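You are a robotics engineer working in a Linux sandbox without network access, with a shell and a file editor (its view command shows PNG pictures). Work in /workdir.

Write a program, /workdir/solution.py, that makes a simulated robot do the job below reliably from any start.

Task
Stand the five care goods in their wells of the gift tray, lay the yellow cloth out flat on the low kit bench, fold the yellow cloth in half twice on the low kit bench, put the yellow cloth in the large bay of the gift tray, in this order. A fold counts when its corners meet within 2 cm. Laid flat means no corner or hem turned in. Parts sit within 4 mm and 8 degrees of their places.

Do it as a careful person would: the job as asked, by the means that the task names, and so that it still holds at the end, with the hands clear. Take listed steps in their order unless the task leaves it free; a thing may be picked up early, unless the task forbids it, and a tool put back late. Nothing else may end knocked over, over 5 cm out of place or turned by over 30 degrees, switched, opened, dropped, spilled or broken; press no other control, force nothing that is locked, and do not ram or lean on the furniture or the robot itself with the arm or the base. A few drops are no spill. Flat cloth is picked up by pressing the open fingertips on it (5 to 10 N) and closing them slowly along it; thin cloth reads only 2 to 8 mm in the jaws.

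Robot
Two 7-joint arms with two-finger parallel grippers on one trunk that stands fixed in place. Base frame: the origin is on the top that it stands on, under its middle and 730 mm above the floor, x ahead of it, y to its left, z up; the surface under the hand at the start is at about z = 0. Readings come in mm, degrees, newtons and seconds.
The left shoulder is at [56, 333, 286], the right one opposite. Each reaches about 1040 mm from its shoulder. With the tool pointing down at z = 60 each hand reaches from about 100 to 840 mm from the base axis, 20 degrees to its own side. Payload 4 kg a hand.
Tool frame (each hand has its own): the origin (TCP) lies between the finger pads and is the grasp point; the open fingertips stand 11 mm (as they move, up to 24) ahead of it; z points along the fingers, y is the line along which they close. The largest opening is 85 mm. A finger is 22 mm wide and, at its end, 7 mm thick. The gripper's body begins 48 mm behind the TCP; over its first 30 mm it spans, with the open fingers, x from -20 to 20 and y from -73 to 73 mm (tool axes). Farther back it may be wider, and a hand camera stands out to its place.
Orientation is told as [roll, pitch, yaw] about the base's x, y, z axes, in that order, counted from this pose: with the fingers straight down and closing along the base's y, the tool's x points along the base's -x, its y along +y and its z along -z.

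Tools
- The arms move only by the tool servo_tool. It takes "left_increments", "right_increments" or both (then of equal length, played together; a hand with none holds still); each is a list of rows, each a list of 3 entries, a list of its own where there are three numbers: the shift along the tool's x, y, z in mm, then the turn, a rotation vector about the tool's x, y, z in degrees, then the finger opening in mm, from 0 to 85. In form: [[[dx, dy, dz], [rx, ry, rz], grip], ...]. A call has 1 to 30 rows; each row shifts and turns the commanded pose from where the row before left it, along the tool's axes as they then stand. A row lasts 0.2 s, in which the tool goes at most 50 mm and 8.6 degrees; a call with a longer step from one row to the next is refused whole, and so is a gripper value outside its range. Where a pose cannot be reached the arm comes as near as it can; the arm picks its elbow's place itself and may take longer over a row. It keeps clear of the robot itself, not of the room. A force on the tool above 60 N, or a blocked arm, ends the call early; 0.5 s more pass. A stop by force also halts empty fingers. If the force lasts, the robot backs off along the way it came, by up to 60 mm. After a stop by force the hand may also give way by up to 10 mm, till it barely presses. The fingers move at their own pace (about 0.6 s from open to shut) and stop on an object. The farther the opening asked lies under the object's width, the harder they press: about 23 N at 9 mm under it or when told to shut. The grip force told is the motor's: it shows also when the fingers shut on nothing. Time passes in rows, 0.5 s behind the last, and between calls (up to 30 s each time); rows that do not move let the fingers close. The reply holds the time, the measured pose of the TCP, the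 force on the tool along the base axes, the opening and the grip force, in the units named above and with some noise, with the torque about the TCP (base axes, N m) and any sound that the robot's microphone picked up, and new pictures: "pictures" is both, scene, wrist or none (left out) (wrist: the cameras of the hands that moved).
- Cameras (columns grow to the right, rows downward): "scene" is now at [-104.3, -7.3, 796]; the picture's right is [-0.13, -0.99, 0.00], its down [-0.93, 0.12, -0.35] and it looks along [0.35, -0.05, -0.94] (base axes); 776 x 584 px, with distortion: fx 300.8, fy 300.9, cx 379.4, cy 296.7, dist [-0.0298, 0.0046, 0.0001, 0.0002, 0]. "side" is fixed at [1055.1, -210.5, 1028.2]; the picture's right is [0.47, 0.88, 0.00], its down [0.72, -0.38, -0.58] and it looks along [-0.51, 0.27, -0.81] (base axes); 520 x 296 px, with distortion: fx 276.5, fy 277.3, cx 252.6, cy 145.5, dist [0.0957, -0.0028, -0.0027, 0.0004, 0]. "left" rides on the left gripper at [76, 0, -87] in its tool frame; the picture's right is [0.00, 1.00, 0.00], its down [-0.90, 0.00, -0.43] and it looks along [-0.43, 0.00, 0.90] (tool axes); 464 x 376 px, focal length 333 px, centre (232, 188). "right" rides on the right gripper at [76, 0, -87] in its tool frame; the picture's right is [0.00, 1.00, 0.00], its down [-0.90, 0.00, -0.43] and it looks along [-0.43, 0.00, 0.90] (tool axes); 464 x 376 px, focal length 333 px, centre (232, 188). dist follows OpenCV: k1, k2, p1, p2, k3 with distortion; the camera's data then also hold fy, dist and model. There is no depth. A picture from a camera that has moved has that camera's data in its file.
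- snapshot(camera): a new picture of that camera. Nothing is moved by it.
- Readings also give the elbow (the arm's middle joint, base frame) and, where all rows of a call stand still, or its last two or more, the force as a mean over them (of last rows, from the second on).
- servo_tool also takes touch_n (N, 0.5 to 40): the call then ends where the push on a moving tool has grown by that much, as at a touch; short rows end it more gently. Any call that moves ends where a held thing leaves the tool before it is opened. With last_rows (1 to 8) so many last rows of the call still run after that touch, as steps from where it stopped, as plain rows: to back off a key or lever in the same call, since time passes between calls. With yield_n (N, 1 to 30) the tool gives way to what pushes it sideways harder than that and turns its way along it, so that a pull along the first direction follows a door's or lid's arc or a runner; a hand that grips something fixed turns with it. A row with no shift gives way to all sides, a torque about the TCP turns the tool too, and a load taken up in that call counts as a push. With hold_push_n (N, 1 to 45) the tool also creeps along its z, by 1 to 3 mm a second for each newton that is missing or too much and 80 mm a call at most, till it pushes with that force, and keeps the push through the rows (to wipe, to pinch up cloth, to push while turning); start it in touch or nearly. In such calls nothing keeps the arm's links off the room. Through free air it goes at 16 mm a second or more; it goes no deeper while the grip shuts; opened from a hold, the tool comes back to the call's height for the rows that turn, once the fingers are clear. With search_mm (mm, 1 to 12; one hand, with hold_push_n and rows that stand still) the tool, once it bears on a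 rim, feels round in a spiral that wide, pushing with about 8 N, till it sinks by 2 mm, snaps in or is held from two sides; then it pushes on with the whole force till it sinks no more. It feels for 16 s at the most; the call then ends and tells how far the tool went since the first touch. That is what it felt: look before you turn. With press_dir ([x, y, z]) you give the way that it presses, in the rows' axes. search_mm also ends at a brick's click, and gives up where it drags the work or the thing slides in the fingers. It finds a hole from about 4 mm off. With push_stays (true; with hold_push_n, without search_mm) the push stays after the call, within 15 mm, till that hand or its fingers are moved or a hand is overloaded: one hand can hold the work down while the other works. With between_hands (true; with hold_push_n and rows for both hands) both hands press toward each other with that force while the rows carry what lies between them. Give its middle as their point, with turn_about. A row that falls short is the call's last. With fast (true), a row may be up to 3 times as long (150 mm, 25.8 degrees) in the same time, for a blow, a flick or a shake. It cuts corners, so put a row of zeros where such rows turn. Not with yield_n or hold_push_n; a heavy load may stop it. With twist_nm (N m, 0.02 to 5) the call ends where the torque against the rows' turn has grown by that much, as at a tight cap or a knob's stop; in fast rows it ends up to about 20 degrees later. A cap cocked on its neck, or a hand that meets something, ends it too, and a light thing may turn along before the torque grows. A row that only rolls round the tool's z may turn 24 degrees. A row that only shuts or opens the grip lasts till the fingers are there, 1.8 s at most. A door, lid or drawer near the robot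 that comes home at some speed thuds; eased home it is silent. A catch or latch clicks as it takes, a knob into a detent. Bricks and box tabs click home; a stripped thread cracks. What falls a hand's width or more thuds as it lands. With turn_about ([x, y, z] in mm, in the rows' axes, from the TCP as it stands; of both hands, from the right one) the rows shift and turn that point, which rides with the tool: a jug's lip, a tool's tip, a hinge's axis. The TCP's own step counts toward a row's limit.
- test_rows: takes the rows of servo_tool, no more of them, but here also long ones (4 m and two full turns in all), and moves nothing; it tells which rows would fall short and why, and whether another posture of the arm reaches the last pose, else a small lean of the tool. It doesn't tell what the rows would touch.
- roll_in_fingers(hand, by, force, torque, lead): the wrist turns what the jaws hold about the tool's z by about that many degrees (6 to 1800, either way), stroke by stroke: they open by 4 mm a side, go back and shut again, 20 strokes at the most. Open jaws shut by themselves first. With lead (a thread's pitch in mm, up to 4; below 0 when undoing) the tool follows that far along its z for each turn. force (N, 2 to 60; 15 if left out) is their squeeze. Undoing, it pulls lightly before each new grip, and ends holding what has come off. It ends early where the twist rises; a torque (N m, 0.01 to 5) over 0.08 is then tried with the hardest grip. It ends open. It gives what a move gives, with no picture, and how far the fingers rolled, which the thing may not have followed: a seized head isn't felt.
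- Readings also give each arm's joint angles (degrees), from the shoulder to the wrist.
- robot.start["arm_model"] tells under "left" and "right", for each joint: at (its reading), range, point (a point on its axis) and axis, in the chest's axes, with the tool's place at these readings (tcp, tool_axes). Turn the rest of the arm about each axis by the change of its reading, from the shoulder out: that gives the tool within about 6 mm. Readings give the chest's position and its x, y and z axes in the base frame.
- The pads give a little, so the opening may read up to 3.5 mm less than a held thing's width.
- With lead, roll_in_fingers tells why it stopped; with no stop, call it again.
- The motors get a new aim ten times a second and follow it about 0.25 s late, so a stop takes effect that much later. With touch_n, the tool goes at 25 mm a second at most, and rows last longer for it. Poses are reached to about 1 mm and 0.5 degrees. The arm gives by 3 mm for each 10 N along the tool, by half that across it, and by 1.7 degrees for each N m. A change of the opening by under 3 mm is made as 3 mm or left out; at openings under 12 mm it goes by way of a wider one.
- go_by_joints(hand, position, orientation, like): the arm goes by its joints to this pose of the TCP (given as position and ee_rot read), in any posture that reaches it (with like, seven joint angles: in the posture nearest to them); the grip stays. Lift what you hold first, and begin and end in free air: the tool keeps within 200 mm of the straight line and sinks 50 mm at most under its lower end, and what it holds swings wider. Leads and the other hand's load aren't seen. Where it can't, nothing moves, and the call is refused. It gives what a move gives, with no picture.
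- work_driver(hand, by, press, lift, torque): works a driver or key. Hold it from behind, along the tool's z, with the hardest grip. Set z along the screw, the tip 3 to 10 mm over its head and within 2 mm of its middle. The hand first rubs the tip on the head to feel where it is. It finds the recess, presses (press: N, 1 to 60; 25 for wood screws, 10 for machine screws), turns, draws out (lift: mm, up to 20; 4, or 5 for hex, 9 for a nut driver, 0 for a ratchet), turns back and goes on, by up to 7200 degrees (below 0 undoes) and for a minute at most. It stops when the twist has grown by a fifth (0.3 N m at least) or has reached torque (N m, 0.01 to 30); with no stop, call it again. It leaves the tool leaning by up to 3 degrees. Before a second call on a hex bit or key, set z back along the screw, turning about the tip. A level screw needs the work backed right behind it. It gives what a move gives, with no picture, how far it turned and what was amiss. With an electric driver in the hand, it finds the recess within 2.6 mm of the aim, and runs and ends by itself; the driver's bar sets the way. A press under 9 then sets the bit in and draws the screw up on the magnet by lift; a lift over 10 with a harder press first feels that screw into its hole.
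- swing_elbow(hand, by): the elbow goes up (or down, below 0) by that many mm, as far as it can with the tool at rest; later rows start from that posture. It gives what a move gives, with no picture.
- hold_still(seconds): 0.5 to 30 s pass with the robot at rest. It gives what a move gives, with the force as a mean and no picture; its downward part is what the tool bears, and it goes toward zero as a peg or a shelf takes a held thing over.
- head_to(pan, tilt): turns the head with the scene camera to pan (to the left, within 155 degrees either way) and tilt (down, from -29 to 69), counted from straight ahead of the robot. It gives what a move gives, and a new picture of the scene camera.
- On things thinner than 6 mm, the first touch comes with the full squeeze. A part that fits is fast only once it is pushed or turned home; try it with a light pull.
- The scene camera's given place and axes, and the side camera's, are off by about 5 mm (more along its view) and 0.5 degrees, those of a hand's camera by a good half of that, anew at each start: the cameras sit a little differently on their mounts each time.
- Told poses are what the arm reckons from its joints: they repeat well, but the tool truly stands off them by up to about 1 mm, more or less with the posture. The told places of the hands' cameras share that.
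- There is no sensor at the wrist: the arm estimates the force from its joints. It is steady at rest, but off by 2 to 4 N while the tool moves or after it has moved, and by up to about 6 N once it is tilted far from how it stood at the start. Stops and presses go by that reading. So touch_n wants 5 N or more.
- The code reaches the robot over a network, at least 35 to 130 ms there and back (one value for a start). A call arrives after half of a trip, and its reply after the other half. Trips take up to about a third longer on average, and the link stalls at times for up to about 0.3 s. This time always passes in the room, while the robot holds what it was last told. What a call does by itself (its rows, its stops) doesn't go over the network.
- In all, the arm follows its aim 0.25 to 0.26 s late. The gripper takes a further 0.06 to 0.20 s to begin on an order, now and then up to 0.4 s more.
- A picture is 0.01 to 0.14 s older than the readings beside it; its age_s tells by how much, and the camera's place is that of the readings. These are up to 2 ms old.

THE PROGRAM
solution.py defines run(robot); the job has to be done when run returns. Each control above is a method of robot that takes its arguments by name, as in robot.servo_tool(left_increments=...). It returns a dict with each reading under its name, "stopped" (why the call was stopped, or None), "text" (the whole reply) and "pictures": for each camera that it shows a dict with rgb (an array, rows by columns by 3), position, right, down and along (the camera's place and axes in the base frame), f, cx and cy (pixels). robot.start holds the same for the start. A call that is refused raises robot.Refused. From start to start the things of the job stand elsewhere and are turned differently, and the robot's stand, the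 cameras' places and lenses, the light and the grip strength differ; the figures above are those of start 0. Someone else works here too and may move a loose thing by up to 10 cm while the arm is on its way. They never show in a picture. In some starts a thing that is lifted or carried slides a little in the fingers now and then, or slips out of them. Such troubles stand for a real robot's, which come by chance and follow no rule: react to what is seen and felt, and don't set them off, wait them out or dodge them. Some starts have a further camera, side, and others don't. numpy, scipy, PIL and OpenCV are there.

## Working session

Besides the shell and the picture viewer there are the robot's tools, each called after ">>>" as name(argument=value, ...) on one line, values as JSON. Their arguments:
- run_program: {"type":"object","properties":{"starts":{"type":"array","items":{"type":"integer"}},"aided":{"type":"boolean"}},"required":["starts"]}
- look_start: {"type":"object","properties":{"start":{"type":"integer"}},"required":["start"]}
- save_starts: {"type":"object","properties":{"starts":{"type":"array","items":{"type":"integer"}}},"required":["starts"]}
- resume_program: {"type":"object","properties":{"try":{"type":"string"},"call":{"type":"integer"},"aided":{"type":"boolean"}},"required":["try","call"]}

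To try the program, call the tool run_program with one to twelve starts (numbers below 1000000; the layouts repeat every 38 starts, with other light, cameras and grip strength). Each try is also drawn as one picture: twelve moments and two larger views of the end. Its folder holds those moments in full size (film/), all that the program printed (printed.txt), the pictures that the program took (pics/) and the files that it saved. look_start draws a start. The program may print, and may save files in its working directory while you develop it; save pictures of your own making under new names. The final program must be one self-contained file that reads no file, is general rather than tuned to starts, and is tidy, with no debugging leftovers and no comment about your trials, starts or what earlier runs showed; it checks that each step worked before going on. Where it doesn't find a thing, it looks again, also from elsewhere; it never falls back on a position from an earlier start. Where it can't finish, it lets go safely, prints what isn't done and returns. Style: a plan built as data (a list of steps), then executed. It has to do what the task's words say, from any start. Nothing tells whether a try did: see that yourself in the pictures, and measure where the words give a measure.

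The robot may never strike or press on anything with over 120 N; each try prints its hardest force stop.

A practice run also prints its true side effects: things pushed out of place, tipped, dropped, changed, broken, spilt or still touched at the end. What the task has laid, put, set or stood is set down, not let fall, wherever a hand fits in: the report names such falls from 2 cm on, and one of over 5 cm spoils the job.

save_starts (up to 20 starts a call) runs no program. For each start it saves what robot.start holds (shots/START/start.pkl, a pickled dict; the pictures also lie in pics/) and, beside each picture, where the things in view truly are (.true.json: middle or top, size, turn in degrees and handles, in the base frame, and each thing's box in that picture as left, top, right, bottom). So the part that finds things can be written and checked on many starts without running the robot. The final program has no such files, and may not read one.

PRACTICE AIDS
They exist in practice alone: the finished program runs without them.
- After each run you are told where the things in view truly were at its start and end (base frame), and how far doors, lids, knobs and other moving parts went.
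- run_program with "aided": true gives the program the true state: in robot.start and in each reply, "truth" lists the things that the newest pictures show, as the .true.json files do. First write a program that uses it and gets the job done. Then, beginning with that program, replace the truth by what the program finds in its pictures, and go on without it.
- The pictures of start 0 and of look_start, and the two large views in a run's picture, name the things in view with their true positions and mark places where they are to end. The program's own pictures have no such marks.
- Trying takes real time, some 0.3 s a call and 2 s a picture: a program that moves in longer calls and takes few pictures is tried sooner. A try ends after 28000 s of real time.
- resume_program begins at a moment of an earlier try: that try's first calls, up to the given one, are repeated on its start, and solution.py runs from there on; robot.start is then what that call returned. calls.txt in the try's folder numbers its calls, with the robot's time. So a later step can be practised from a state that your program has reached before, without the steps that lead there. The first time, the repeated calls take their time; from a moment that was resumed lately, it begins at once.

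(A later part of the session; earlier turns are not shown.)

```bash
cd /workdir/dev; cat base.py; cat dbg.py; cat sheet.py
```

```text
import functools
import itertools
import math
from collections import namedtuple

import numpy as np
import cv2
from scipy.spatial.transform import Rotation

HANDS = ('left', 'right')
DOWN = np.diag([-1.0, 1.0, -1.0])
UP = np.array([0.0, 0.0, 1.0])
Posture = namedtuple('Posture', 'elbow reach lean twist bend roll')


def unit(v):
    v = np.asarray(v, float)
    return v / (np.linalg.norm(v) + 1e-12)


def cross(a, b):
    return np.array([a[1] * b[2] - a[2] * b[1], a[2] * b[0] - a[0] * b[2], a[0] * b[1] - a[1] * b[0]])


def angle_between(a, b):
    return math.degrees(math.acos(max(-1.0, min(1.0, unit(a) @ unit(b)))))


def rpy(roll, pitch, yaw):
    return Rotation.from_euler('xyz', [roll, pitch, yaw], degrees=True).as_matrix() @ DOWN


def turn(vector):
    return cv2.Rodrigues(np.radians(np.asarray(vector, float)))[0]


def turn_of(matrix):
    return Rotation.from_matrix(matrix).as_rotvec(degrees=True)


def heading(v):
    return math.degrees(math.atan2(v[1], v[0]))


def way(angle):
    return np.array([math.cos(math.radians(angle)), math.sin(math.radians(angle))])


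def wrap(angle):
    return (angle + 180.0) % 360.0 - 180.0


def at(xy, z):
    return np.array([xy[0], xy[1], z], float)


class Arms:
    UPPER, FORE, HAND = 421.0, 314.5, 309.5

    def __init__(self, robot):
        self.robot = robot
        self.now = robot.start
        self.grip = {h: 85.0 for h in HANDS}
        chest = np.array(robot.start['chest position'], float)
        self.shoulder = {h: chest + robot.start['arm_model'][h]['point'][1] for h in HANDS}

    def pose(self, hand):
        return np.array(self.now[hand + '_position'], float), rpy(*self.now[hand + '_ee_rot'])

    def width(self, hand):
        return self.now[hand + '_gripper_width']

    def posture(self, hand, p, R):
        """The arm's posture for a pose, with the elbow up."""
        line = p - self.HAND * R[:, 2] - self.shoulder[hand]
        reach = np.linalg.norm(line)
        d = min(reach, self.UPPER + self.FORE - 1)
        a = (self.UPPER ** 2 - self.FORE ** 2 + d * d) / (2 * d)
        e = unit(line)
        elbow = a * e + math.sqrt(max(self.UPPER ** 2 - a * a, 0)) * unit(UP - e * e[2])
        fore = unit(d * e - elbow)
        hinge = unit(cross(fore, R[:, 2]))
        return Posture(self.shoulder[hand] + elbow, reach, math.degrees(math.atan2(elbow[:2] @ unit(e[:2]), elbow[2])), angle_between(hinge, unit(cross(elbow, fore))),
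                       angle_between(fore, R[:, 2]), math.degrees(math.atan2(cross(hinge, -R[:, 1]) @ R[:, 2], -hinge @ R[:, 1])))

    def ease(self, hand, p, R, passing=False):
        """How far a pose lies inside what the arm can do; below 0 it is out of reach."""
        arm = self.posture(hand, p, R)
        return min((arm.reach - 255) / 4, (722 - arm.reach) / 4, arm.lean + 12 * passing, (100 - arm.twist) / 2, 2 * (arm.bend - 8), 113 - arm.bend,
                   99 if passing else 162 - abs(arm.roll))

    def apart(self, *poses):
        """The least gap between the two hands and forearms."""
        parts = [[0, 0, z, 47] for z in range(-125, -340, -35)] + [[78, y, -100, 22] for y in (-25, 25)]
        parts = np.array(parts + [[0, y, -68, 20] for y in (-50, 0, 50)] + [[-30, 0, -100, 23]])
        balls = []
        for hand, (p, R) in zip(HANDS, poses):
            fore = np.linspace(p - self.HAND * R[:, 2], self.posture(hand, p, R).elbow, 7)
            balls.append((np.vstack([p + parts[:, :3] @ R.T, fore]), np.concatenate([parts[:, 3], np.full(7, 55)])))
        (a, ra), (b, rb) = balls
        return (np.linalg.norm(a[:, None] - b, axis=-1) - ra[:, None] - rb).min()

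    def reached(self, hand, pose):
        p, R = self.pose(hand)
        return np.linalg.norm(p - pose[0]) < 6 and np.linalg.norm(turn_of(R.T @ pose[1])) < 4

    def go_by_joints(self, hand, p, R):
        """Goes to a pose high in the air, in the arm's usual posture."""
        side, here = 1 if hand == 'left' else -1, self.pose(hand)[0]
        self.go({hand: [(at(here, max(here[2], 220)),)]})
        like = [-side * heading(p - self.shoulder[hand]), 25, 0, 90, 0, 65, side * self.posture(hand, p, R).roll]
        try:
            self.now = self.robot.go_by_joints(hand=hand, position=list(map(float, p)), like=like,
                                               orientation=Rotation.from_matrix(R @ DOWN).as_euler('xyz', degrees=True).tolist())
        except self.robot.Refused:
            self.now = self.robot.swing_elbow(hand=hand, by=300)
        log('  ->', self.now[hand + '_joint angles'])

    def straighten(self, hand):
        """Brings an empty arm back to its usual posture if its elbow has swung out or its wrist has turned over."""
        joints = self.now[hand + '_joint angles']
        if joints[1] < -15 or abs(joints[2]) > 75 or joints[5] < 0:
            log('STRAIGHTEN', joints)
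            azimuth = heading(self.pose(hand)[0] - self.shoulder[hand])
            self.go_by_joints(hand, at(self.shoulder[hand][:2] + 420 * way(azimuth), 220), rpy(0, 0, azimuth + 180))

    def legs(self, hand, stops):
        """Splits a path into shifts, swings of the tool's axis and twists about it that the wrist can follow."""
        p, R = self.pose(hand)
        grip = self.grip[hand]
        roll = self.posture(hand, p, R).roll
        told = self.now[hand + '_joint angles'][6] * (1 if hand == 'left' else -1)
        roll = told + wrap(roll - told)
        legs = []
        for stop in stops:
            q, Q, g = (tuple(stop) + (None, None))[:3]
            q = p if q is None else np.asarray(q, float)
            Q = R if Q is None else Q
            grip = grip if g is None else min(g, 85)
            axis = np.cross(R[:, 2], Q[:, 2])
            swing = unit(axis) * math.degrees(math.atan2(np.linalg.norm(axis), R[:, 2] @ Q[:, 2]))
            twist = turn_of((turn(swing) @ R).T @ Q)[2]
            for t in np.linspace(0, 1, 13)[1:]:
                roll += wrap(self.posture(hand, p + t * (q - p), turn(t * swing) @ R @ turn([0, 0, t * twist])).roll - roll)
            if abs(roll) > 190 and abs(twist) > 1:
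                twist -= math.copysign(360, roll)
                roll -= math.copysign(360, roll)
            legs.append((p, R, q - p, swing, twist, grip))
            p, R = q, Q
        return legs

    def trace(self, hand, stops):
        """Poses along a path, from its first stop on."""
        return [(p + t * shift, turn(t * swing) @ R @ turn([0, 0, t * twist]))
                for p, R, shift, swing, twist, _ in self.legs(hand, stops)[1:]
                for t in np.linspace(0, 1, 4 + int(np.linalg.norm(shift) / 12 + math.hypot(np.linalg.norm(swing), twist) / 8))]

    def rows(self, paths, step, angle):
        legs = {h: self.legs(h, stops) for h, stops in paths.items()}
        counts = np.max([[max(1, math.ceil(np.linalg.norm(l[2]) / step),
                              math.ceil(math.hypot(np.linalg.norm(l[3]), l[4]) / angle)) for l in ls]
                         for ls in legs.values()], axis=0)
        rows = {}
        for hand, ls in legs.items():
            rows[hand] = []
            for (p, R, shift, swing, twist, grip), n in zip(ls, counts):
                before = R
                for i in range(1, n + 1):
                    after = turn(swing * i / n) @ R @ turn([0, 0, twist * i / n])
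                    rows[hand].append([(before.T @ shift / n).tolist(), turn_of(before.T @ after).tolist(), float(grip)])
                    before = after
        return rows

    def play(self, rows, pictures=None, **options):
        total = len(next(iter(rows.values())))
        for i in range(0, total, 30):
            part = {h + '_increments': r[i:i + 30] for h, r in rows.items()}
            if pictures and i + 30 >= total:
                part['pictures'] = pictures
            self.now = self.robot.servo_tool(**part, **options)
            for hand, r in rows.items():
                self.grip[hand] = r[min(i + 30, total) - 1][2]
            if self.now['stopped']:
                break
        return self.now['stopped']

    def go(self, paths, step=45.0, angle=8.3, **options):
        return self.play(self.rows(paths, step, angle), **options)

import time as _time
_T0 = _time.time()
def log(*a):
    with open('log.txt', 'a') as f:
        f.write(' '.join(str(np.round(x, 1).tolist()) if isinstance(x, (np.ndarray, float, np.floating)) else str(x) for x in a) + '\n')
def show(b, tag, hands=HANDS):
    L = b.now
    log(tag, f"t{L['clock']:.0f}/{_time.time()-_T0:.0f}", *[f"|{h[0]} {np.round(L[h+'_position']).astype(int).tolist()} {np.round(L[h+'_ee_rot']).astype(int).tolist()} F{np.round(L[h+'_wrist_force']).astype(int).tolist()} w{L[h+'_gripper_width']} g{L[h+'_grip_force']:.0f}" for h in hands], (L['stopped'] or '')[:60])
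def truth(b, name='yellow cloth'):
    for t in b.now.get('truth', []):
        if t['name'] == name: return t
def oc(b):
    t = truth(b)
    return (np.array(t['own_corners']).astype(int).tolist(), t['lies_open']) if t else None
NAMES={'tin':'tin of table wax','bottle':'small oil bottle','dauber':'turned wax dauber','stick':'blue filler stick','block':'red rubbing block'}
def err(bench,name,p,R):
    t=truth(bench.arms,NAMES[name])
    if p is None: return []
    return [p, round(lean_of(-R))]+(['err',p-t['centre'],t['tilt']] if t else [])

_play = Arms.play
def _traced(self, rows, pictures=None, **o):
    r = _play(self, rows, pictures, **o); L = self.now
    _traced.n += -(-len(next(iter(rows.values()))) // 30)
    with open('trace.txt', 'a') as f:
        f.write(f"{_traced.n} t{L['clock']:.0f} " + ' '.join(f"|{h[0]} {np.round(L[h+'_position']).astype(int).tolist()} {np.round(L[h+'_ee_rot']).astype(int).tolist()} F{np.round(L[h+'_wrist_force']).astype(int).tolist()} w{L[h+'_gripper_width']} q{np.round(L[h+'_joint angles']).astype(int).tolist()}".replace(', ', ',') for h in rows) + f" {list(o) or ''} {list(L['pictures']) or ''} {(L['stopped'] or '')[:90]}\n")
    return r
_traced.n = 0
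Arms.play = _traced

def dump(arms, move, held, mount, t):
    import pickle
    with open('held.pkl', 'ab') as f:
        pickle.dump(dict(name=move.name, held=held, mount=mount.copy(), truth=t, pic=arms.now['pictures']['left'], pose=arms.pose('left'), width=arms.width('left')), f)

def keep(arms, bench, sheet, where):
    import pickle
    with open('sheets.pkl', 'ab') as f:
        pickle.dump(dict(views=[v.raw for v in sheet.views], mount=bench.mount.copy(), where=where, floor=sheet.floor, truth=truth(arms), clock=arms.now['clock']), f)


# ---------------------------------------------------------------- seeing the cloth

SIDE = 295.0


class Tip(namedtuple('Tip', 'index point sides worth')):
    """A point of the outline with the ways of its two sides; its worth is the chance that it is a bare, flat corner."""

    def inner(self, depth):
        return self.point + depth * unit(sum(self.sides))


def left_of(v):
    return np.array([-v[1], v[0]])


def fit_line(points):
    """A point on the line through these points, its direction (first to last) and their spread about it."""
    middle = points.mean(0)
    _, spread, axes = np.linalg.svd(points - middle, full_matrices=False)
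    return middle, axes[0] * math.copysign(1, axes[0] @ (points[-1] - points[0])), spread[1] / math.sqrt(len(points))


def meeting(a, b):
    return a[0] + a[1] * ((b[0] - a[0]) @ left_of(b[1])) / (a[1] @ left_of(b[1]) + 1e-9)


def relief(views, chart, levels):
    """For each point of the chart, the height at which the grain in the pictures agrees best."""
    grains, scores = [], []
    for view in views:
        grain = np.log(view.rgb[..., :2].sum(-1) + 8)
        grain = cv2.GaussianBlur(grain, (0, 0), 0.8) - cv2.GaussianBlur(grain, (0, 0), 3)
        grains.append(grain / np.sqrt(cv2.GaussianBlur(grain * grain, (0, 0), 3) + 0.004 ** 2) * view.clear)
    for z in levels:
        laid = []
        for view, grain in zip(views, grains):
            lens = np.column_stack([np.diag([*view.focal, 0])[:, :2], [*view.centre, 1]])
            plane = np.column_stack([[0, chart.step, 0], [chart.step, 0, 0], at(chart.origin, z) - view.eye])
            laid.append(cv2.warpPerspective(grain, lens @ view.axes @ plane, chart.points.shape[:2], flags=cv2.INTER_LINEAR | cv2.WARP_INVERSE_MAP))
        own = sum(grain * grain for grain in laid)
        scores.append(cv2.GaussianBlur(sum(laid) ** 2 - own, (0, 0), 3.5) / (cv2.GaussianBlur(own, (0, 0), 3.5) + 0.05))
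    scores = np.array(scores)
    best = scores[1:-1].argmax(0) + 1
    a, b, c = (np.take_along_axis(scores, (best + k)[None], 0)[0] for k in (-1, 0, 1))
    return np.interp(best + np.clip(0.5 * (a - c) / np.minimum(a - 2 * b + c, -1e-6), -1, 1), np.arange(len(levels)), levels)


def cloth_in(view):
    """The chance of cloth at each pixel, with the pale sheen on its ridges filled in."""
    chance = view.colour('cloth')
    disc = cv2.getStructuringElement(cv2.MORPH_ELLIPSE, (11, 11))
    closed = cv2.morphologyEx(((chance > 0.4) | (view.clear == 0)).astype(np.uint8), cv2.MORPH_CLOSE, disc)
    pale = (view.tint[..., 2] > 0.1) & (view.tint[..., 1] < 0.17)
    patches = cv2.findContours((closed | pale) * view.clear, cv2.RETR_EXTERNAL, cv2.CHAIN_APPROX_NONE)[0]
    return np.maximum(chance, cv2.erode(cv2.fillPoly(0 * closed, patches, 1), np.ones((5, 5))))


class Sheet:
    """The cloth as it lies: the outline that all the pictures agree on, anticlockwise, and the tips on it."""
    STEP = 2.0

    def __init__(self, views, middle, floor=0):
        self.views, self.floor, self.chart = views, floor, Chart(middle, 300, floor + 2, 1.25)
        yellow, shown = 1.0, False
        for view in views:
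            uv = view.project(self.chart.points)
            yellow = np.minimum(yellow, np.where(view.shows(uv), sample(cloth_in(view), uv), 1))
            shown |= view.shows(uv)
        mask = cv2.morphologyEx(((yellow > 0.4) & shown).astype(np.uint8), cv2.MORPH_CLOSE, np.ones((3, 3)))
        patch = largest_patch(mask)
        self.share = 0 if patch is None else cv2.contourArea(patch) * self.chart.step ** 2 / SIDE ** 2
        if self.share < 0.04:
            return
        self.mask = cv2.fillPoly(0 * mask, [patch], 1)
        self.middle = self.chart.points[self.mask > 0].mean(0)[:2]
        self.whole = bool(shown[cv2.dilate(self.mask, np.ones((9, 9))) > 0].all())
        ring = self.chart.place(patch)
        ring = ring[::-1] if cv2.contourArea(ring.astype(np.float32), True) < 0 else ring
        ring = sum(np.roll(ring, k, 0) for k in (-1, 0, 1)) / 3
        along = np.concatenate([[0], np.cumsum(np.linalg.norm(np.diff(ring, axis=0), axis=1))])
        self.ring = np.column_stack([np.interp(np.arange(0, along[-1], self.STEP), along, c) for c in ring.T])
        self.tips = sorted(self.find_tips(), key=lambda tip: -tip.worth)

    def stretch(self, index, start, end):
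        """The outline from start to end millimetres on from one of its points."""
        steps = np.arange(0, abs(end - start) + 1, self.STEP) * math.copysign(1, end - start) + start
        return self.ring[(index + np.rint(steps / self.STEP).astype(int)) % len(self.ring)]

    def height(self):
        """The height of each point of the chart over what the cloth lies on."""
        height = relief(self.views, self.chart, self.floor + np.arange(-6, 52, 1.5))
        beside = cv2.dilate(self.mask, np.ones((31, 31))) > cv2.dilate(self.mask, np.ones((13, 13)))
        return height - np.clip(np.median(height[beside]), self.floor - 3, self.floor + 3)

    def near(self, xy, radius):
        """The part of the chart that is cloth and lies within radius of a point."""
        return (np.linalg.norm(self.chart.points[..., :2] - xy, axis=-1) < radius) & (self.mask > 0)

    def partner(self, tip, far):
        """A stand-in for the next corner: it continues the edge as that runs so far along the outline from a tip."""
        middle, along, _ = fit_line(self.stretch(tip.index, 0.88 * far, 1.12 * far))
        return Tip((tip.index + int(far / self.STEP)) % len(self.ring), middle + 50 * along, [-along, -along], 0)

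    def outside(self, xy):
        return -cv2.pointPolygonTest(self.ring.astype(np.float32), tuple(map(float, xy)), True)

    def find_tips(self):
        ahead, behind = (np.roll(self.ring, k, 0) - self.ring for k in (-8, 8))
        turned = np.degrees(np.arctan2(behind[:, 1] * ahead[:, 0] - behind[:, 0] * ahead[:, 1], (ahead * behind).sum(1))) % 360
        for index in np.flatnonzero((turned < 140) & (turned <= np.min([np.roll(turned, k) for k in range(-7, 8)], 0))):
            lines = [fit_line(self.stretch(index, sign * 5, sign * 38)) for sign in (1, -1)]
            point = meeting(*lines)
            blunt = np.linalg.norm(self.stretch(index, -10, 10) - point, axis=1).min()
            point = point if blunt < 8 else self.ring[index]
            skew, rough = abs(angle_between(lines[0][1], lines[1][1]) - 88), max(lines[0][2], lines[1][2])
            low, high = np.median(self.height[self.near(point, 22)]), np.percentile(self.height[self.near(point, 45)], 75)
            doubt = 0.07 * skew + 0.7 * rough + 0.25 * max(low, 2) + 0.1 * max(high, 2) - 4.6
            log('   tip', point, round(skew), rough, low, high, round(100 / (1 + math.exp(doubt))))
            yield Tip(index, point, [line[1] for line in lines], 1 / (1 + math.exp(doubt)))

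    def corners(self):
        """The corners, anticlockwise, of the four straight lines that fit the outline best."""
        box = cv2.boxPoints(cv2.minAreaRect(self.ring.astype(np.float32))).astype(float)
        box = box[::-1] if cv2.contourArea(box.astype(np.float32), True) < 0 else box
        for _ in range(3):
            sides = [(a, unit(b - a), np.linalg.norm(b - a)) for a, b in zip(box, np.roll(box, -1, 0))]
            nearest = np.argmin([np.abs((self.ring - a) @ left_of(along)) for a, along, _ in sides], 0)
            lines = []
            for k, (a, along, length) in enumerate(sides):
                points = self.ring[(nearest == k) & (np.abs((self.ring - a) @ along - length / 2) < 0.42 * length)]
                lines.append(fit_line(points) if len(points) > 5 else (a, along))
            box = np.array([meeting(lines[k - 1], lines[k]) for k in range(4)])
        return box

    def flaw(self, corner):
        """How high the cloth stands near a corner."""
        near = self.near(corner, 60) & (cv2.erode(self.mask, np.ones((5, 5))) > 0)
        return np.percentile(self.height[near], 90) if near.any() else 99

    def blunt(self, corner):
        """How far the outline falls short of a corner."""
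        return np.linalg.norm(self.ring - corner, axis=1).min()

    def misfit(self, length, width):
        """How far the outline is from a rectangle of this size, in millimetres."""
        sides = np.linalg.norm(self.corners - np.roll(self.corners, -1, 0), axis=1)
        sizes = min(np.abs(sides - np.tile(size, 2)).max() for size in ((length, width), (width, length)))
        missing = max(map(self.blunt, self.corners))
        quad = self.corners.astype(np.float32)
        astray = max(abs(cv2.pointPolygonTest(quad, tuple(point), True)) for point in self.ring[::3])
        return sizes, missing, astray
```

```bash
cd /workdir/dev; cat goods.py
```

```text
# ---------------------------------------------------------------- choosing grips

# Heights on each thing's axis at which it is gripped, and how far the fingertips may reach past that point.
GRIPS = {'tin': ((20,), (6, 9)), 'bottle': ((38, 47), (14, 9, 5)), 'dauber': ((42,), (14, 9, 5)),
         'stick': ((29,), (10, 6, 2.5)), 'block': ((20,), (9, 5, 2.5))}
FOUND = 0.24
Move = namedtuple('Move', 'merit name pick opening thickness goal place')


@functools.cache
def hand_balls(opening, held):
    """The hand as balls (x, y, z, radius) in the tool frame, with the fingertips as far ahead as they come."""
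    tip = tip_length(held)
    balls = [[x, side * (opening / 2 + y), tip - 2 - back, 2]
             for back, thick in ((0, 7), (8, 7), (16, 7.5), (26, 12), (38, 17))
             for y in (2, thick - 2) for x in (-9, 0, 9) for side in (1, -1)]
    balls += [[0, side * (opening / 2 + 12), tip - 54, 14] for side in (1, -1)]
    balls += [[0, y, -68, 20] for y in (-53, -27, 0, 27, 53)] + [[-30, 0, -100, 24]]
    balls += [[78, y, -100, 22] for y in (-25, 0, 25)] + [[0, 0, z, 48] for z in range(-125, -330, -40)]
    return np.array(balls)


def clearance(balls, poses, solids):
    """For each pose, the least gap between the balls and the solids or the bench top."""
    p, R = (np.array(part) for part in zip(*poses))
    points = p[:, None] + balls[:, :3] @ R.transpose(0, 2, 1)
    gaps = points[..., 2] + 1.5
    low, high = points.min((0, 1)) - 60, points.max((0, 1)) + 60
    for solid in solids:
        size = np.linalg.norm(solid.half)
        if (solid.p + size > low).all() and (solid.p - size < high).all():
            gaps = np.minimum(gaps, solid.distance(points))
    return (gaps - balls[:, 3]).min(1)


def lean_of(R):
    return math.degrees(math.acos(np.clip(-R[2, 2], -1, 1)))


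def plumb(R):
    """The nearest orientation with the fingers straight down."""
    return turn(unit(cross(R[:, 2], -UP)) * lean_of(R)) @ R


def relative(frame_pose, pose):
    return frame_pose[1].T @ (pose[0] - frame_pose[0]), frame_pose[1].T @ pose[1]


def compose(frame_pose, pose):
    return frame_pose[0] + frame_pose[1] @ pose[0], frame_pose[1] @ pose[1]


def raised(pose, by):
    return pose[0] + UP * by, pose[1]


def backed(pose, by):
    return pose[0] - by * pose[1][:, 2], pose[1]


class Bench:
    """What is known of the bench and the things on it, and the looking that keeps it up to date."""

    def __init__(self, arms):
        self.arms, self.mount = arms, np.zeros(6)
        self.top = self.tray = self.board = self.heap = None
        self.goods = {}

    def view(self):
        """The left camera's picture from the last move."""
        view = View(self.arms.now['pictures']['left'], self.mount, (*self.arms.pose('left'), self.arms.width('left')))
        view.raw = self.arms.now['pictures']['left'], (*self.arms.pose('left'), self.arms.width('left'))  #DBG
        return view

    def look(self, target, distance, slant, bearings):
        """Pictures of target from several sides; at bearing 0 the camera stands beyond it."""
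        views, target = [], np.asarray(target, float)
        self.arms.straighten('left')
        azimuth = heading(target - self.arms.shoulder['left'])
        if self.arms.now['left_joint angles'][6] * self.arms.posture('left', target, rpy(0, 0, azimuth + 180 + bearings[0])).roll < 0:
            bearings = bearings[::-1]
        for bearing in bearings:
            poses = []
            for nearer, less, turned in itertools.product((1, 0.85, 0.7), (0, 10, 20), (1, 0.7, 1.3)):
                R = rpy(0, 25.5 - slant + less, azimuth + 180 + bearing * turned)
                poses.append((target - R @ (nearer * distance * np.array([-0.43, 0, 0.903]) + [76, 0, -87]), R))
            pose = max(poses, key=lambda pose: min(self.arms.ease('left', *pose), 3))
            p, R = self.arms.pose('left')
            self.arms.go({'left': [(at(p, max(p[2], 135)),), (*pose, 85), (None,)]}, pictures='wrist')
            if 'left' in self.arms.now['pictures']:
                views.append(self.view())
        return views

    def others(self, without):
        return [Solid(*pose, GOODS[name].size, GOODS[name].round) for name, pose in self.goods.items() if name != without]

    def solids(self, without=None):
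        solids = TRAY.solids(*self.tray) + [s for s in (self.board, self.heap) if s]
        if self.board:
            solids.append(Solid(at(self.board.p, 14), self.board.R, (32, 32, 10)))
        return solids + self.others(without)

    def well(self, name):
        return compose(self.tray, (np.array([Tray.WELLS[name][0], Tray.ROW, Tray.SEAT + GOODS[name].height / 2]), np.eye(3)))

    def seated(self, name):
        if name not in self.goods:
            return False
        p, R = relative(self.well(name), self.goods[name])
        return np.linalg.norm(p[:2]) < 3 and abs(p[2]) < 4.5 and R[2, 2] > 0.995

    def survey(self):
        """Finds the bench and the tray, and sets the left camera's mount right by the tray's edges."""
        scene = View(self.arms.robot.start['pictures']['scene'])
        self.arms.go({'right': [(self.arms.shoulder['right'] + [280, 20, -20],)]})
        for pan in (20, -20, 50):
            self.top = find_bench(scene)
            p = find_tray([scene], self.top, self.top.p, 560, 4)[1]
            high = self.look(p + at(130 * unit((p - self.arms.shoulder['left'])[:2]), 0), 580, 3, (-80, 80))
            _, p, R = find_tray(high, self.top, p, 60, 2.5)
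            views = self.look(p + R @ [0, -85, 20], 275, 20, (-125, -45, 45, 125))
            self.mount[:] = 0
            p, R, support = fit_edges(TRAY, p, R, views + high, (10, 10, 0.7, 0.1, 0.1, 3), (14, 8, 4, 3, 2, 1.5, 1.5), self.mount)
            log('tray', p, heading(R[:, 0]), support, self.mount)
            if support > 0.55:
                self.tray = p, R
                self.board = find_board(high, p, 450, 3)
                self.note_heap(high, p, 520)
                return True
            self.arms.now = self.arms.robot.head_to(pan=pan, tilt=62)
            scene = View(self.arms.now['pictures']['scene'])
        return False

    def note_heap(self, views, middle, half):
        chart = Chart(middle, half, 12, 3)
        patch = largest_patch((chart.paint(views, lambda v: v.colour('cloth'))[0] > 0.4) & (self.top.inset(chart.points) > -20))
        if patch is not None and cv2.contourArea(patch) * chart.step ** 2 > 4000:
            self.heap = Heap(chart, cv2.fillPoly(np.zeros(chart.points.shape[:2], np.uint8), [patch], 1))

    def follow_tray(self, views):
        """Brings the tray's pose up to date, with what stands in it."""
        inside = {name: relative(self.tray, pose) for name, pose in self.goods.items() if self.seated(name)}
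        freedom = (2, 2, 0.01, 0.01, 0.01, 0.6)
        p, R, support = fit_edges(TRAY, *self.tray, views, freedom, (3, 2, 1.5))
        if support < 0.4:
            _, p, R = find_tray(views, self.top, self.tray[0], 140, 2.5)
            p, R, support = fit_edges(TRAY, p + UP * self.tray[0][2], R, views, (5, 5, 0.01, 0.01, 0.01, 3), (8, 4, 3, 2, 1.5))
        log('follow', p - self.tray[0], support)
        if support >= 0.4:
            self.tray = p, R
            self.goods.update({name: compose(self.tray, pose) for name, pose in inside.items()})
        return support >= 0.4

    def note(self, name, views, middle, radius):
        """Looks for one of the goods, in its well and within radius of middle."""
        fit, well = (0.0,), self.well(name)
        if np.linalg.norm((well[0] - middle)[:2]) < radius + 10:
            fit = refine(GOODS[name], *well, views, (1, 1, 2, 3, 3, 2), above=Tray.INSERT + 1)
        if fit[0] < 1.4 * FOUND:
            fit = max(fit, locate(name, views, middle, radius), key=lambda fit: fit[0])
        quality, p, R = (*fit, None, None)[:3]
        log('note', name, radius, round(quality, 2), *err(self, name, p, R))
        if quality < FOUND or self.top.inset(p) < -15:
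            return False
        self.goods[name] = p, R
        return True

    def note_wells(self):
        """Checks what stands in the wells."""
        views = self.look(self.well('dauber')[0], 260, 30, (-100, 60))
        self.follow_tray(views)
        for name, (p, _) in list(self.goods.items()):
            if np.linalg.norm((p - self.well(name)[0])[:2]) < 20 and not self.note(name, views, self.well(name)[0], 60):
                del self.goods[name]

    def inspect(self, target):
        """A close look round a place, for all the loose goods near it."""
        views = self.look(at(target, 20), 285, 32, (-115, 0, 115))
        for name in GOODS:
            if name not in self.goods:
                self.note(name, views, target, 160)
            elif not self.seated(name) and np.linalg.norm((self.goods[name][0] - target)[:2]) < 100:
                p = self.goods.pop(name)[0]
                self.note(name, views, p, 15) or self.note(name, views, p, 150)

    def search(self, first=None):
        """Looks over the bench, place by place, until all the goods are found."""
        middle = self.board.p if self.board else self.tray[0]
        places = [middle] + [middle + at(200 * d, 0) for d in circle(6)] + [self.tray[0] + self.tray[1] @ [x, -280, 0] for x in (120, -120)]
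        for place in ([] if first is None else [first]) + [p for p in places if self.top.inset(p) > 0]:
            if len(self.goods) == len(GOODS):
                break
            views = self.look(at(place, 15), 430, 24, (-120, -40, 40, 120))
            if place is middle:
                self.board = find_board(views, middle, 200, 2) or self.board
            for name in GOODS:
                if name not in self.goods:
                    self.note(name, views, place, 250)


class Packer:
    """Stands the goods in their wells with the left hand."""

    def __init__(self, arms, bench):
        self.arms, self.bench = arms, bench
        self.misses = dict.fromkeys(GOODS, 0)

    def holds(self, name):
        """Ways to hold a thing: merit, the tool's pose in the thing's frame, the thickness between the jaws, the side."""
        shape, (p, R) = GOODS[name], self.bench.goods[name]
        slants = (0, 15, 30) if R[2, 2] > 0.85 else (0, 15, 30, 45, 55, 65, 90)
        sides = range(0, 360, 15 if shape.round else 90)
        for height, depth, slant, sign, side in itertools.product(*GRIPS[name], slants, (1, -1), sides):
            L = turn([0, 0, side]) @ turn([0, sign * slant, 0]) @ DOWN
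            lean = lean_of(R @ L)
            if lean < 56 and (slant or sign > 0) and (slant < 45 or abs((R @ L)[2, 1]) < 0.3):
                thickness = shape.size[0 if side % 180 else 1]
                merit = 0.2 * depth - 0.05 * slant - 0.04 * lean - 0.002 * max(slant - 45, 0) ** 2 - 6 * abs((R @ L)[2, 1]) * (slant > 30)
                yield merit, (UP * (height - shape.height / 2) + (depth - tip_length(thickness)) * L[:, 2], L), thickness, side

    def goals(self, name, side):
        """Where a thing may be set down, as (kind, merit, poses): its well, or the free bench for a new grip."""
        shape, bench = GOODS[name], self.bench
        p, R = bench.well(name)
        column = np.vstack([p + UP * z + 0.6 * shape.hull @ R.T for z in (0, 20)])
        if all(solid.distance(column).min() > 0 for solid in bench.others(name)):
            yield 'well', 14, [(p, R @ turn([0, 0, yaw])) for yaw in range(0, 360, 15 if shape.round else 180)]
        spots = [bench.tray[0] + bench.tray[1] @ [x, y, 0] for y in (-245, -320) for x in (130, 40, -50)]
        spots = [s for s in spots if bench.top.inset(s) > 80 and min(o.distance(at(s, 8)[None])[0] for o in bench.solids(name)) > 75]
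        yaws = [turn([0, 0, yaw]) for yaw in range(0, 360, 30)]
        yield 'stand', 6 if bench.goods[name][1][2, 2] < 0.95 else -12, [(at(s, shape.height / 2), Z) for s in spots for Z in yaws]
        if bench.goods[name][1][2, 2] < 0.5:
            lying = [Z @ turn([0, 90 * way_up, 0]) @ turn([0, 0, -side]) for Z in yaws for way_up in (1, -1)]
            yield 'lay', -3, [(at(s, -(shape.hull @ Q[2]).min()), Q) for s in spots[:2] for Q in lying]

    def best_move(self, name):
        shape, solids = GOODS[name], self.bench.solids(name)
        p, R = self.bench.goods[name]
        if shape.round:
            R = turn([0, 0, heading(R[:, 2])]) @ turn([0, lean_of(-R), 0])
            self.bench.goods[name] = p, R
        picks = []
        for thickness, holds in itertools.groupby(sorted(self.holds(name), key=lambda h: h[2]), key=lambda h: h[2]):
            holds = [(h, compose((p, R), h[1])) for h in holds]
            holds = [(h, pose, min(self.arms.ease('left', *pose), self.arms.ease('left', *backed(pose, 70)))) for h, pose in holds]
            holds = [hold for hold in holds if hold[2] > 0]
            for play in (11, 7, 4) if holds else ():
                balls = hand_balls(thickness + 2 * play, thickness)
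                gaps = np.minimum(*(clearance(balls, [backed(hold[1], by) for hold in holds], solids) for by in (0, 20)))
                picks += [(h[0] + 0.6 * min(gap, 8) + 4 * min(gap - 2, 0) + 0.3 * play + 0.06 * min(ease, 20), h, pose, thickness + 2 * play)
                          for (h, pose, ease), gap in zip(holds, gaps) if gap > -1.5]
        best, tried = None, set()
        for merit, (_, hold, thickness, side), pose, opening in sorted(picks, key=lambda pick: -pick[0]):
            kind = (round(hold[0][2]), round(hold[1][2, 2], 2), round(hold[1][2, 0], 2), 0 if shape.round else side)
            if kind in tried or (best and merit + 18 < best.merit):
                continue
            tried.add(kind)
            for goal, bonus, targets in self.goals(name, side):
                tools = [compose(target, hold) for target in targets]
                tools = [(tool, min(self.arms.ease('left', *tool), self.arms.ease('left', *raised(tool, 60)))) for tool in tools]
                tools = [(tool, ease) for tool, ease in tools if ease > 0 and lean_of(tool[1]) < (35 if goal == 'well' else 70)]
                gaps = clearance(hand_balls(thickness + 4, thickness), [tool for tool, _ in tools], solids) if tools else []
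                for (tool, ease), gap in zip(tools, gaps):
                    worth = merit + bonus + 0.7 * min(gap, 4) + 0.04 * min(ease, 30)
                    if gap > 0.3 and (not best or worth > best.merit):
                        best = Move(worth, name, pose, opening, thickness, goal, tool)
        return best

    def grasp(self, move):
        """Takes hold of the thing, if a last look finds it and its neighbours where they were."""
        arms, bench, shape = self.arms, self.bench, GOODS[move.name]
        hover = backed(move.pick, 70)
        arms.go({'left': [(at(hover[0], max(hover[0][2], 135)), hover[1], 85), hover, (None,)]}, pictures='wrist')
        if arms.now['stopped']:
            return False
        p, R = bench.goods[move.name]
        q, _, support = fit_edges(shape, p, R, [bench.view()], (2, 2, 0.5, 1, 1, 2), (4, 3, 2, 1.5))
        log('hover', round(support, 2), q - p)
        if support < 0.3 or np.linalg.norm(q - p) > 3:
            return False
        arms.go({'left': [(None, None, move.opening), (None,), backed(move.pick, 50)]}, step=20)
        stopped = arms.go({'left': [move.pick]}, step=5, touch_n=12)
        if stopped and np.linalg.norm(arms.pose('left')[0] - move.pick[0]) > 2.5:
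            show(arms, 'blocked', ['left'])
            return self.withdraw(move.opening)
        arms.go({'left': [(None, None, 0), (None,)]})
        show(arms, 'closed', ['left'])
        return abs(arms.width('left') - move.thickness + 2) < 7 or self.withdraw(move.opening)

    def withdraw(self, opening):
        self.arms.go({'left': [(None, None, opening), (None,)]})
        pose = self.arms.pose('left')
        self.arms.go({'left': [backed(pose, 12), (*backed(pose, 24), opening + 6), backed(pose, 70)]}, step=12)
        return False

    def carry(self, move, held, to):
        """Carries the thing over the others, with room for it to slide down in the fingers."""
        arms = self.arms
        shape, solids, start = GOODS[move.name], self.bench.solids(move.name), arms.pose('left')
        load = held[0] + shape.hull @ held[1].T
        load = np.vstack([load, load + [0, 0, 22]])
        balls = np.vstack([hand_balls(move.thickness, move.thickness), np.column_stack([load, np.zeros(len(load))])])
        for lift in range(20, 200, 10):
            level = max(start[0][2] + lift, to[0][2])
            stops = [(at(start[0], level), start[1]), (at(to[0], level), to[1])]
            if min(arms.ease('left', *pose, passing=True) for pose in arms.trace('left', stops)) < 4:
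                stops[1:1] = [(p, plumb(R)) for p, R in stops]
            if clearance(balls, arms.trace('left', stops), solids).min() > 8:
                break
        log('carry', lift, len(stops))
        if not arms.go({'left': [raised(start, 10)]}, step=10):
            arms.go({'left': stops + [to, (None,)]}, step=28, angle=7, pictures='wrist')
        if self.holding(move) and not arms.reached('left', to):
            log('SHORT')
            arms.go_by_joints('left', *raised(to, 110))
            arms.go({'left': [to, (None,)]}, step=28, pictures='wrist')

    def holding(self, move):
        return self.arms.width('left') > min(move.thickness - 8, 12)

    def sense_hold(self, move, held):
        """The thing's pose in the fingers, from the picture of the last move."""
        shape, view, tool = GOODS[move.name], self.bench.view(), self.arms.pose('left')
        view.eye, view.axes = tool[1].T @ (view.eye - tool[0]), view.axes @ tool[1]
        sag = unit(-tool[1][2] * [1, 0, 1])
        slid = [(held[0] + down * sag + aside * cross(sag, [0, 1, 0]), turn([0, pitch, 0]) @ held[1])
                for down in range(0, 45, 6) for aside in (-10, -5, 0, 5, 10) for pitch in (-9, 0, 9)]
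        order = np.argsort(-colour_match(shape, *map(np.array, zip(*slid)), [view], -999))
        guesses = [(held, 1.25, 4, 1)] + [(slid[i], 1, 9, 3) for i in order[:60]]
        fits = []
        for pose, trust, reach, play in guesses:
            p, R, support = fit_edges(shape, *pose, [view], (play, 0.3, play, 0.3, play, 0.3), (reach, 4, 3, 2, 1.5), above=-999)
            tilt = np.linalg.norm(turn_of(R @ held[1].T))
            fits.append((trust * support * colour_match(shape, p[None], R[None], [view], -999)[0] ** 0.3 / (1 + tilt / 100), p, R))
        quality, p, R = max(fits, key=lambda fit: fit[0])
        t = truth(self.arms, NAMES[move.name])
        log('held', int(100 * quality), int(100 * fits[0][0]), p - held[0], turn_of(R @ held[1].T), 'true', relative(tool, (np.array(t['centre']), np.eye(3)))[0] - held[0] if t else '', t['tilt'] if t else '')
        dump(self.arms, move, held, self.bench.mount, t)
        return (p, R) if quality > 0.22 else held

    def set_down(self, move, held, target):
        """Lowers the thing onto its place, feeling for the well where it meets the rim."""
        arms = self.arms
        R = target[1] @ held[1].T
        tool = target[0] - R @ held[0], R
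        arms.go({'left': [raised(tool, 30), (None,), (None,)]}, step=10)
        arms.go({'left': [raised(tool, -8)]}, step=3, touch_n=6)
        show(arms, 'down', ['left']); log('  over', arms.pose('left')[0] - tool[0])
        if move.goal == 'well' and 5 < arms.pose('left')[0][2] - tool[0][2] < 17 and self.holding(move):
            still = [[[0, 0, 0], [0, 0, 0], arms.grip['left']]] * 3
            arms.play({'left': still}, hold_push_n=8, search_mm=4, press_dir=(-R[2]).tolist())
            log('  search', arms.pose('left')[0] - tool[0], arms.now['text'].splitlines()[-1][:200])
        return arms.pose('left')[0][2] - tool[0][2] < 5

    def shift(self, move):
        """Takes one thing to its well or to a place for a new grip."""
        arms, bench, name = self.arms, self.bench, move.name
        log('MOVE', name, move.goal, round(move.merit, 1), move.pick[0], 'lean', round(lean_of(move.pick[1])), round(lean_of(move.place[1])), move.opening)
        if not self.grasp(move):
            return False
        p, R = bench.goods.pop(name)
        planned = relative(move.pick, (p, R))
        held = relative(arms.pose('left'), (p, R))[0] * [1, 0, 1], planned[1]
        target = compose(move.place, planned)
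        on_tray, landed = relative(bench.tray, target), False
        self.carry(move, held, raised(move.place, 45))
        for attempt in range(3):
            if self.holding(move) and (attempt or 'left' not in arms.now['pictures']):
                arms.go({'left': [raised(arms.pose('left'), 30), (None,)]}, step=15, pictures='wrist')
            if not self.holding(move):
                show(arms, 'lost', ['left'])
                return self.withdraw(85)
            if move.goal == 'well':
                bench.follow_tray([bench.view()])
                target = compose(bench.tray, on_tray)
            held = self.sense_hold(move, held)
            landed = self.set_down(move, held, target)
            if landed:
                break
        self.withdraw(arms.width('left') + 6)
        bench.goods[name] = target
        return landed

    def fill_wells(self):
        bench, last = self.bench, None
        for _ in range(22):
            bench.search(last)
            waiting = [name for name in bench.goods if not bench.seated(name)]
            moves = [move for move in map(self.best_move, waiting) if move]
            if not moves:
                break
            name = max(moves, key=lambda move: move.merit - 5 * self.misses[move.name]).name
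            last = bench.goods[name][0]
            bench.inspect(last)
            move = name in bench.goods and self.best_move(name)
            if not move or not self.shift(move):
                self.misses[name] += 1
            last = self.arms.pose('left')[0]
            if move and move.goal == 'well':
                bench.note_wells()
        return all(bench.seated(name) for name in GOODS)
```

```bash
cd /workdir/dev; cat xs.py starts.py x7.py x4.py mk.sh
```

```text
class Stub:
    heap=None
    class top:
        inset=staticmethod(lambda p: np.full(np.shape(p)[:-1],999.))
    def __init__(s,arms): s.arms=arms; s.mount=np.zeros(6)
    def solids(s): return [Solid(np.array([322,371,13.]),rpy(0,0,45)@DOWN,(210,286,26))]
    look=Bench.look; view=Bench.view
def resumed(robot):
    arms=Arms(robot); f=Folder(arms,Stub(arms)); f.centre=np.array([390.,-50]); 
    for h in HANDS: arms.grip[h]=min(85,arms.width(h))
    return arms,f
def stage(arms,tag,pics='scene',hands=HANDS):
    arms.play({h:[[[0,0,0],[0,0,0],arms.grip[h]]] for h in hands},pictures=pics)
    C=np.array(truth(arms)['own_corners']); 
    log('>',tag,str(C.astype(int).tolist()).replace(' ',''),truth(arms)['lies_open'],[arms.width(h) for h in hands])
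    if len(hands)==2 and EARLOG:
        p=np.array([arms.pose(h)[0]+tip_length(arms.width(h))*arms.pose(h)[1][:,2] for h in HANDS]); k=np.linalg.norm(C[1::2,None]-p,axis=-1); e,j=np.unravel_index(k.argmin(),k.shape)
        out=unit(p[j,:2]-p[1-j,:2]); fw=left_of(out); fw*=np.sign(fw@(p[j,:2]-C[:,:2].mean(0))) if not hasattr(arms,'fw') else np.sign(fw@arms.fw); d=C[1+2*e]-p[j]
        log('  EAR',tag,1+2*e,HANDS[j][0],round(d[:2]@out),round(d[:2]@fw),round(d[2]))
    return C
EARLOG=False
def dist(C,a,b): return round(float(np.linalg.norm(C[a]-C[b])))
def spread(C): return np.sort(np.linalg.norm(C[:,None]-C,axis=-1),axis=1).max(0).round()[[1,3]].tolist()
def ccw(C):
    C=C[:,:2]; m=C.mean(0); return C[np.argsort([heading(c-m) for c in C])]
def stretch(f,a,b,by=15,force=7):
    arms=f.arms; line=unit(a-b); best=None
    for order in ((a,b),(b,a)):
        for fl in itertools.product((0,90,180,270),repeat=2):
            poses={h:(at(p+30*unit((a+b)/2-p),40),rpy(0,0,heading(line)+k)) for h,p,k in zip(HANDS,order,fl)}
            w=min(min(arms.ease(h,*poses[h]) for h in HANDS),arms.apart(*poses.values()))
            if not best or w>best[0]: best=w,poses
    poses=best[1]
    for h in HANDS:
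        here=arms.pose(h)[0]; arms.go({h:[(at(here,max(here[2],135)),),(at(poses[h][0],110),poses[h][1],22),(poses[h][0],)]})
    f.touch(HANDS)
    arms.go({h:[(None,),(arms.pose(h)[0]+at(by*unit(poses[h][0][:2]-(a+b)/2),0),)] for h in HANDS},step=3,hold_push_n=force)
    show(arms,'stretched')
    arms.go({h:[raised(arms.pose(h),15),raised(arms.pose(h),110)] for h in HANDS},step=25)
INSETS=((12,42),(8,39),(16,45))

STARTS={(648, 372): 0, (692, 358): 1, (676, 375): 2, (650, 428): 3, (648, 393): 4, (671, 348): 5, (636, 311): 6, (640, 371): 7, (688, 380): 8, (674, 349): 9, (671, 370): 10, (626, 427): 11, (653, 378): 12, (627, 419): 13, (623, 375): 14, (614, 405): 15, (676, 390): 16, (634, 384): 17, (571, 375): 18, (615, 465): 19, (610, 325): 20, (663, 376): 21, (647, 413): 22, (673, 385): 23, (656, 394): 24, (647, 441): 25, (642, 397): 26, (635, 387): 27, (587, 429): 28, (633, 369): 29, (667, 394): 30, (642, 335): 31, (650, 436): 32, (654, 421): 33, (619, 377): 34, (638, 370): 35, (676, 370): 36, (644, 404): 37}
def which(arms):
    c=np.array(truth(arms)['centre'][:2]); return STARTS[min(STARTS,key=lambda k:np.linalg.norm(c-k))]
def run(robot):
    global WATCH,ROUNDS
    arms=Arms(robot); log('V',0)
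    bench=Bench(arms); bench.survey(); f=Folder(arms,bench); out=[]
    steps=(f.lay_flat,f.fold_once,f.fold_again,f.pack); i=0
    while i<4 and arms.now['clock']<560+100*bool(i):
        WATCH=i==2; step=steps[i]; ROUNDS=max(3,min(14,int((620-arms.now['clock'])/36)))
        ok=step(); log('STEP',step.__name__,ok,arms.now['clock'],_traced.n)
        t=truth(arms)
        if t:
            C=np.array(t['own_corners']); D=np.sort(np.linalg.norm(C[:,None]-C,axis=-1),axis=1)
            out.append(f"{'LABP'[i]}{round(D[:,1 if i==1 else 3].max()) if i else int(arms.now['clock'])}{'' if ok else '!'}")
        i=i+1 if ok else 0
    print(*out)
def run(robot):
    arms=Arms(robot); bench=Bench(arms)
    ok=bench.survey() and Packer(arms,bench).fill_wells()
    print(ok); log('DONE',ok,arms.now['clock'])
#!/bin/bash
cd /workdir/dev; cat base.py dbg.py vis.py find.py goods.py sheet.py cloth.py "$@" > ../solution.py; python3 -m py_compile ../solution.py
```

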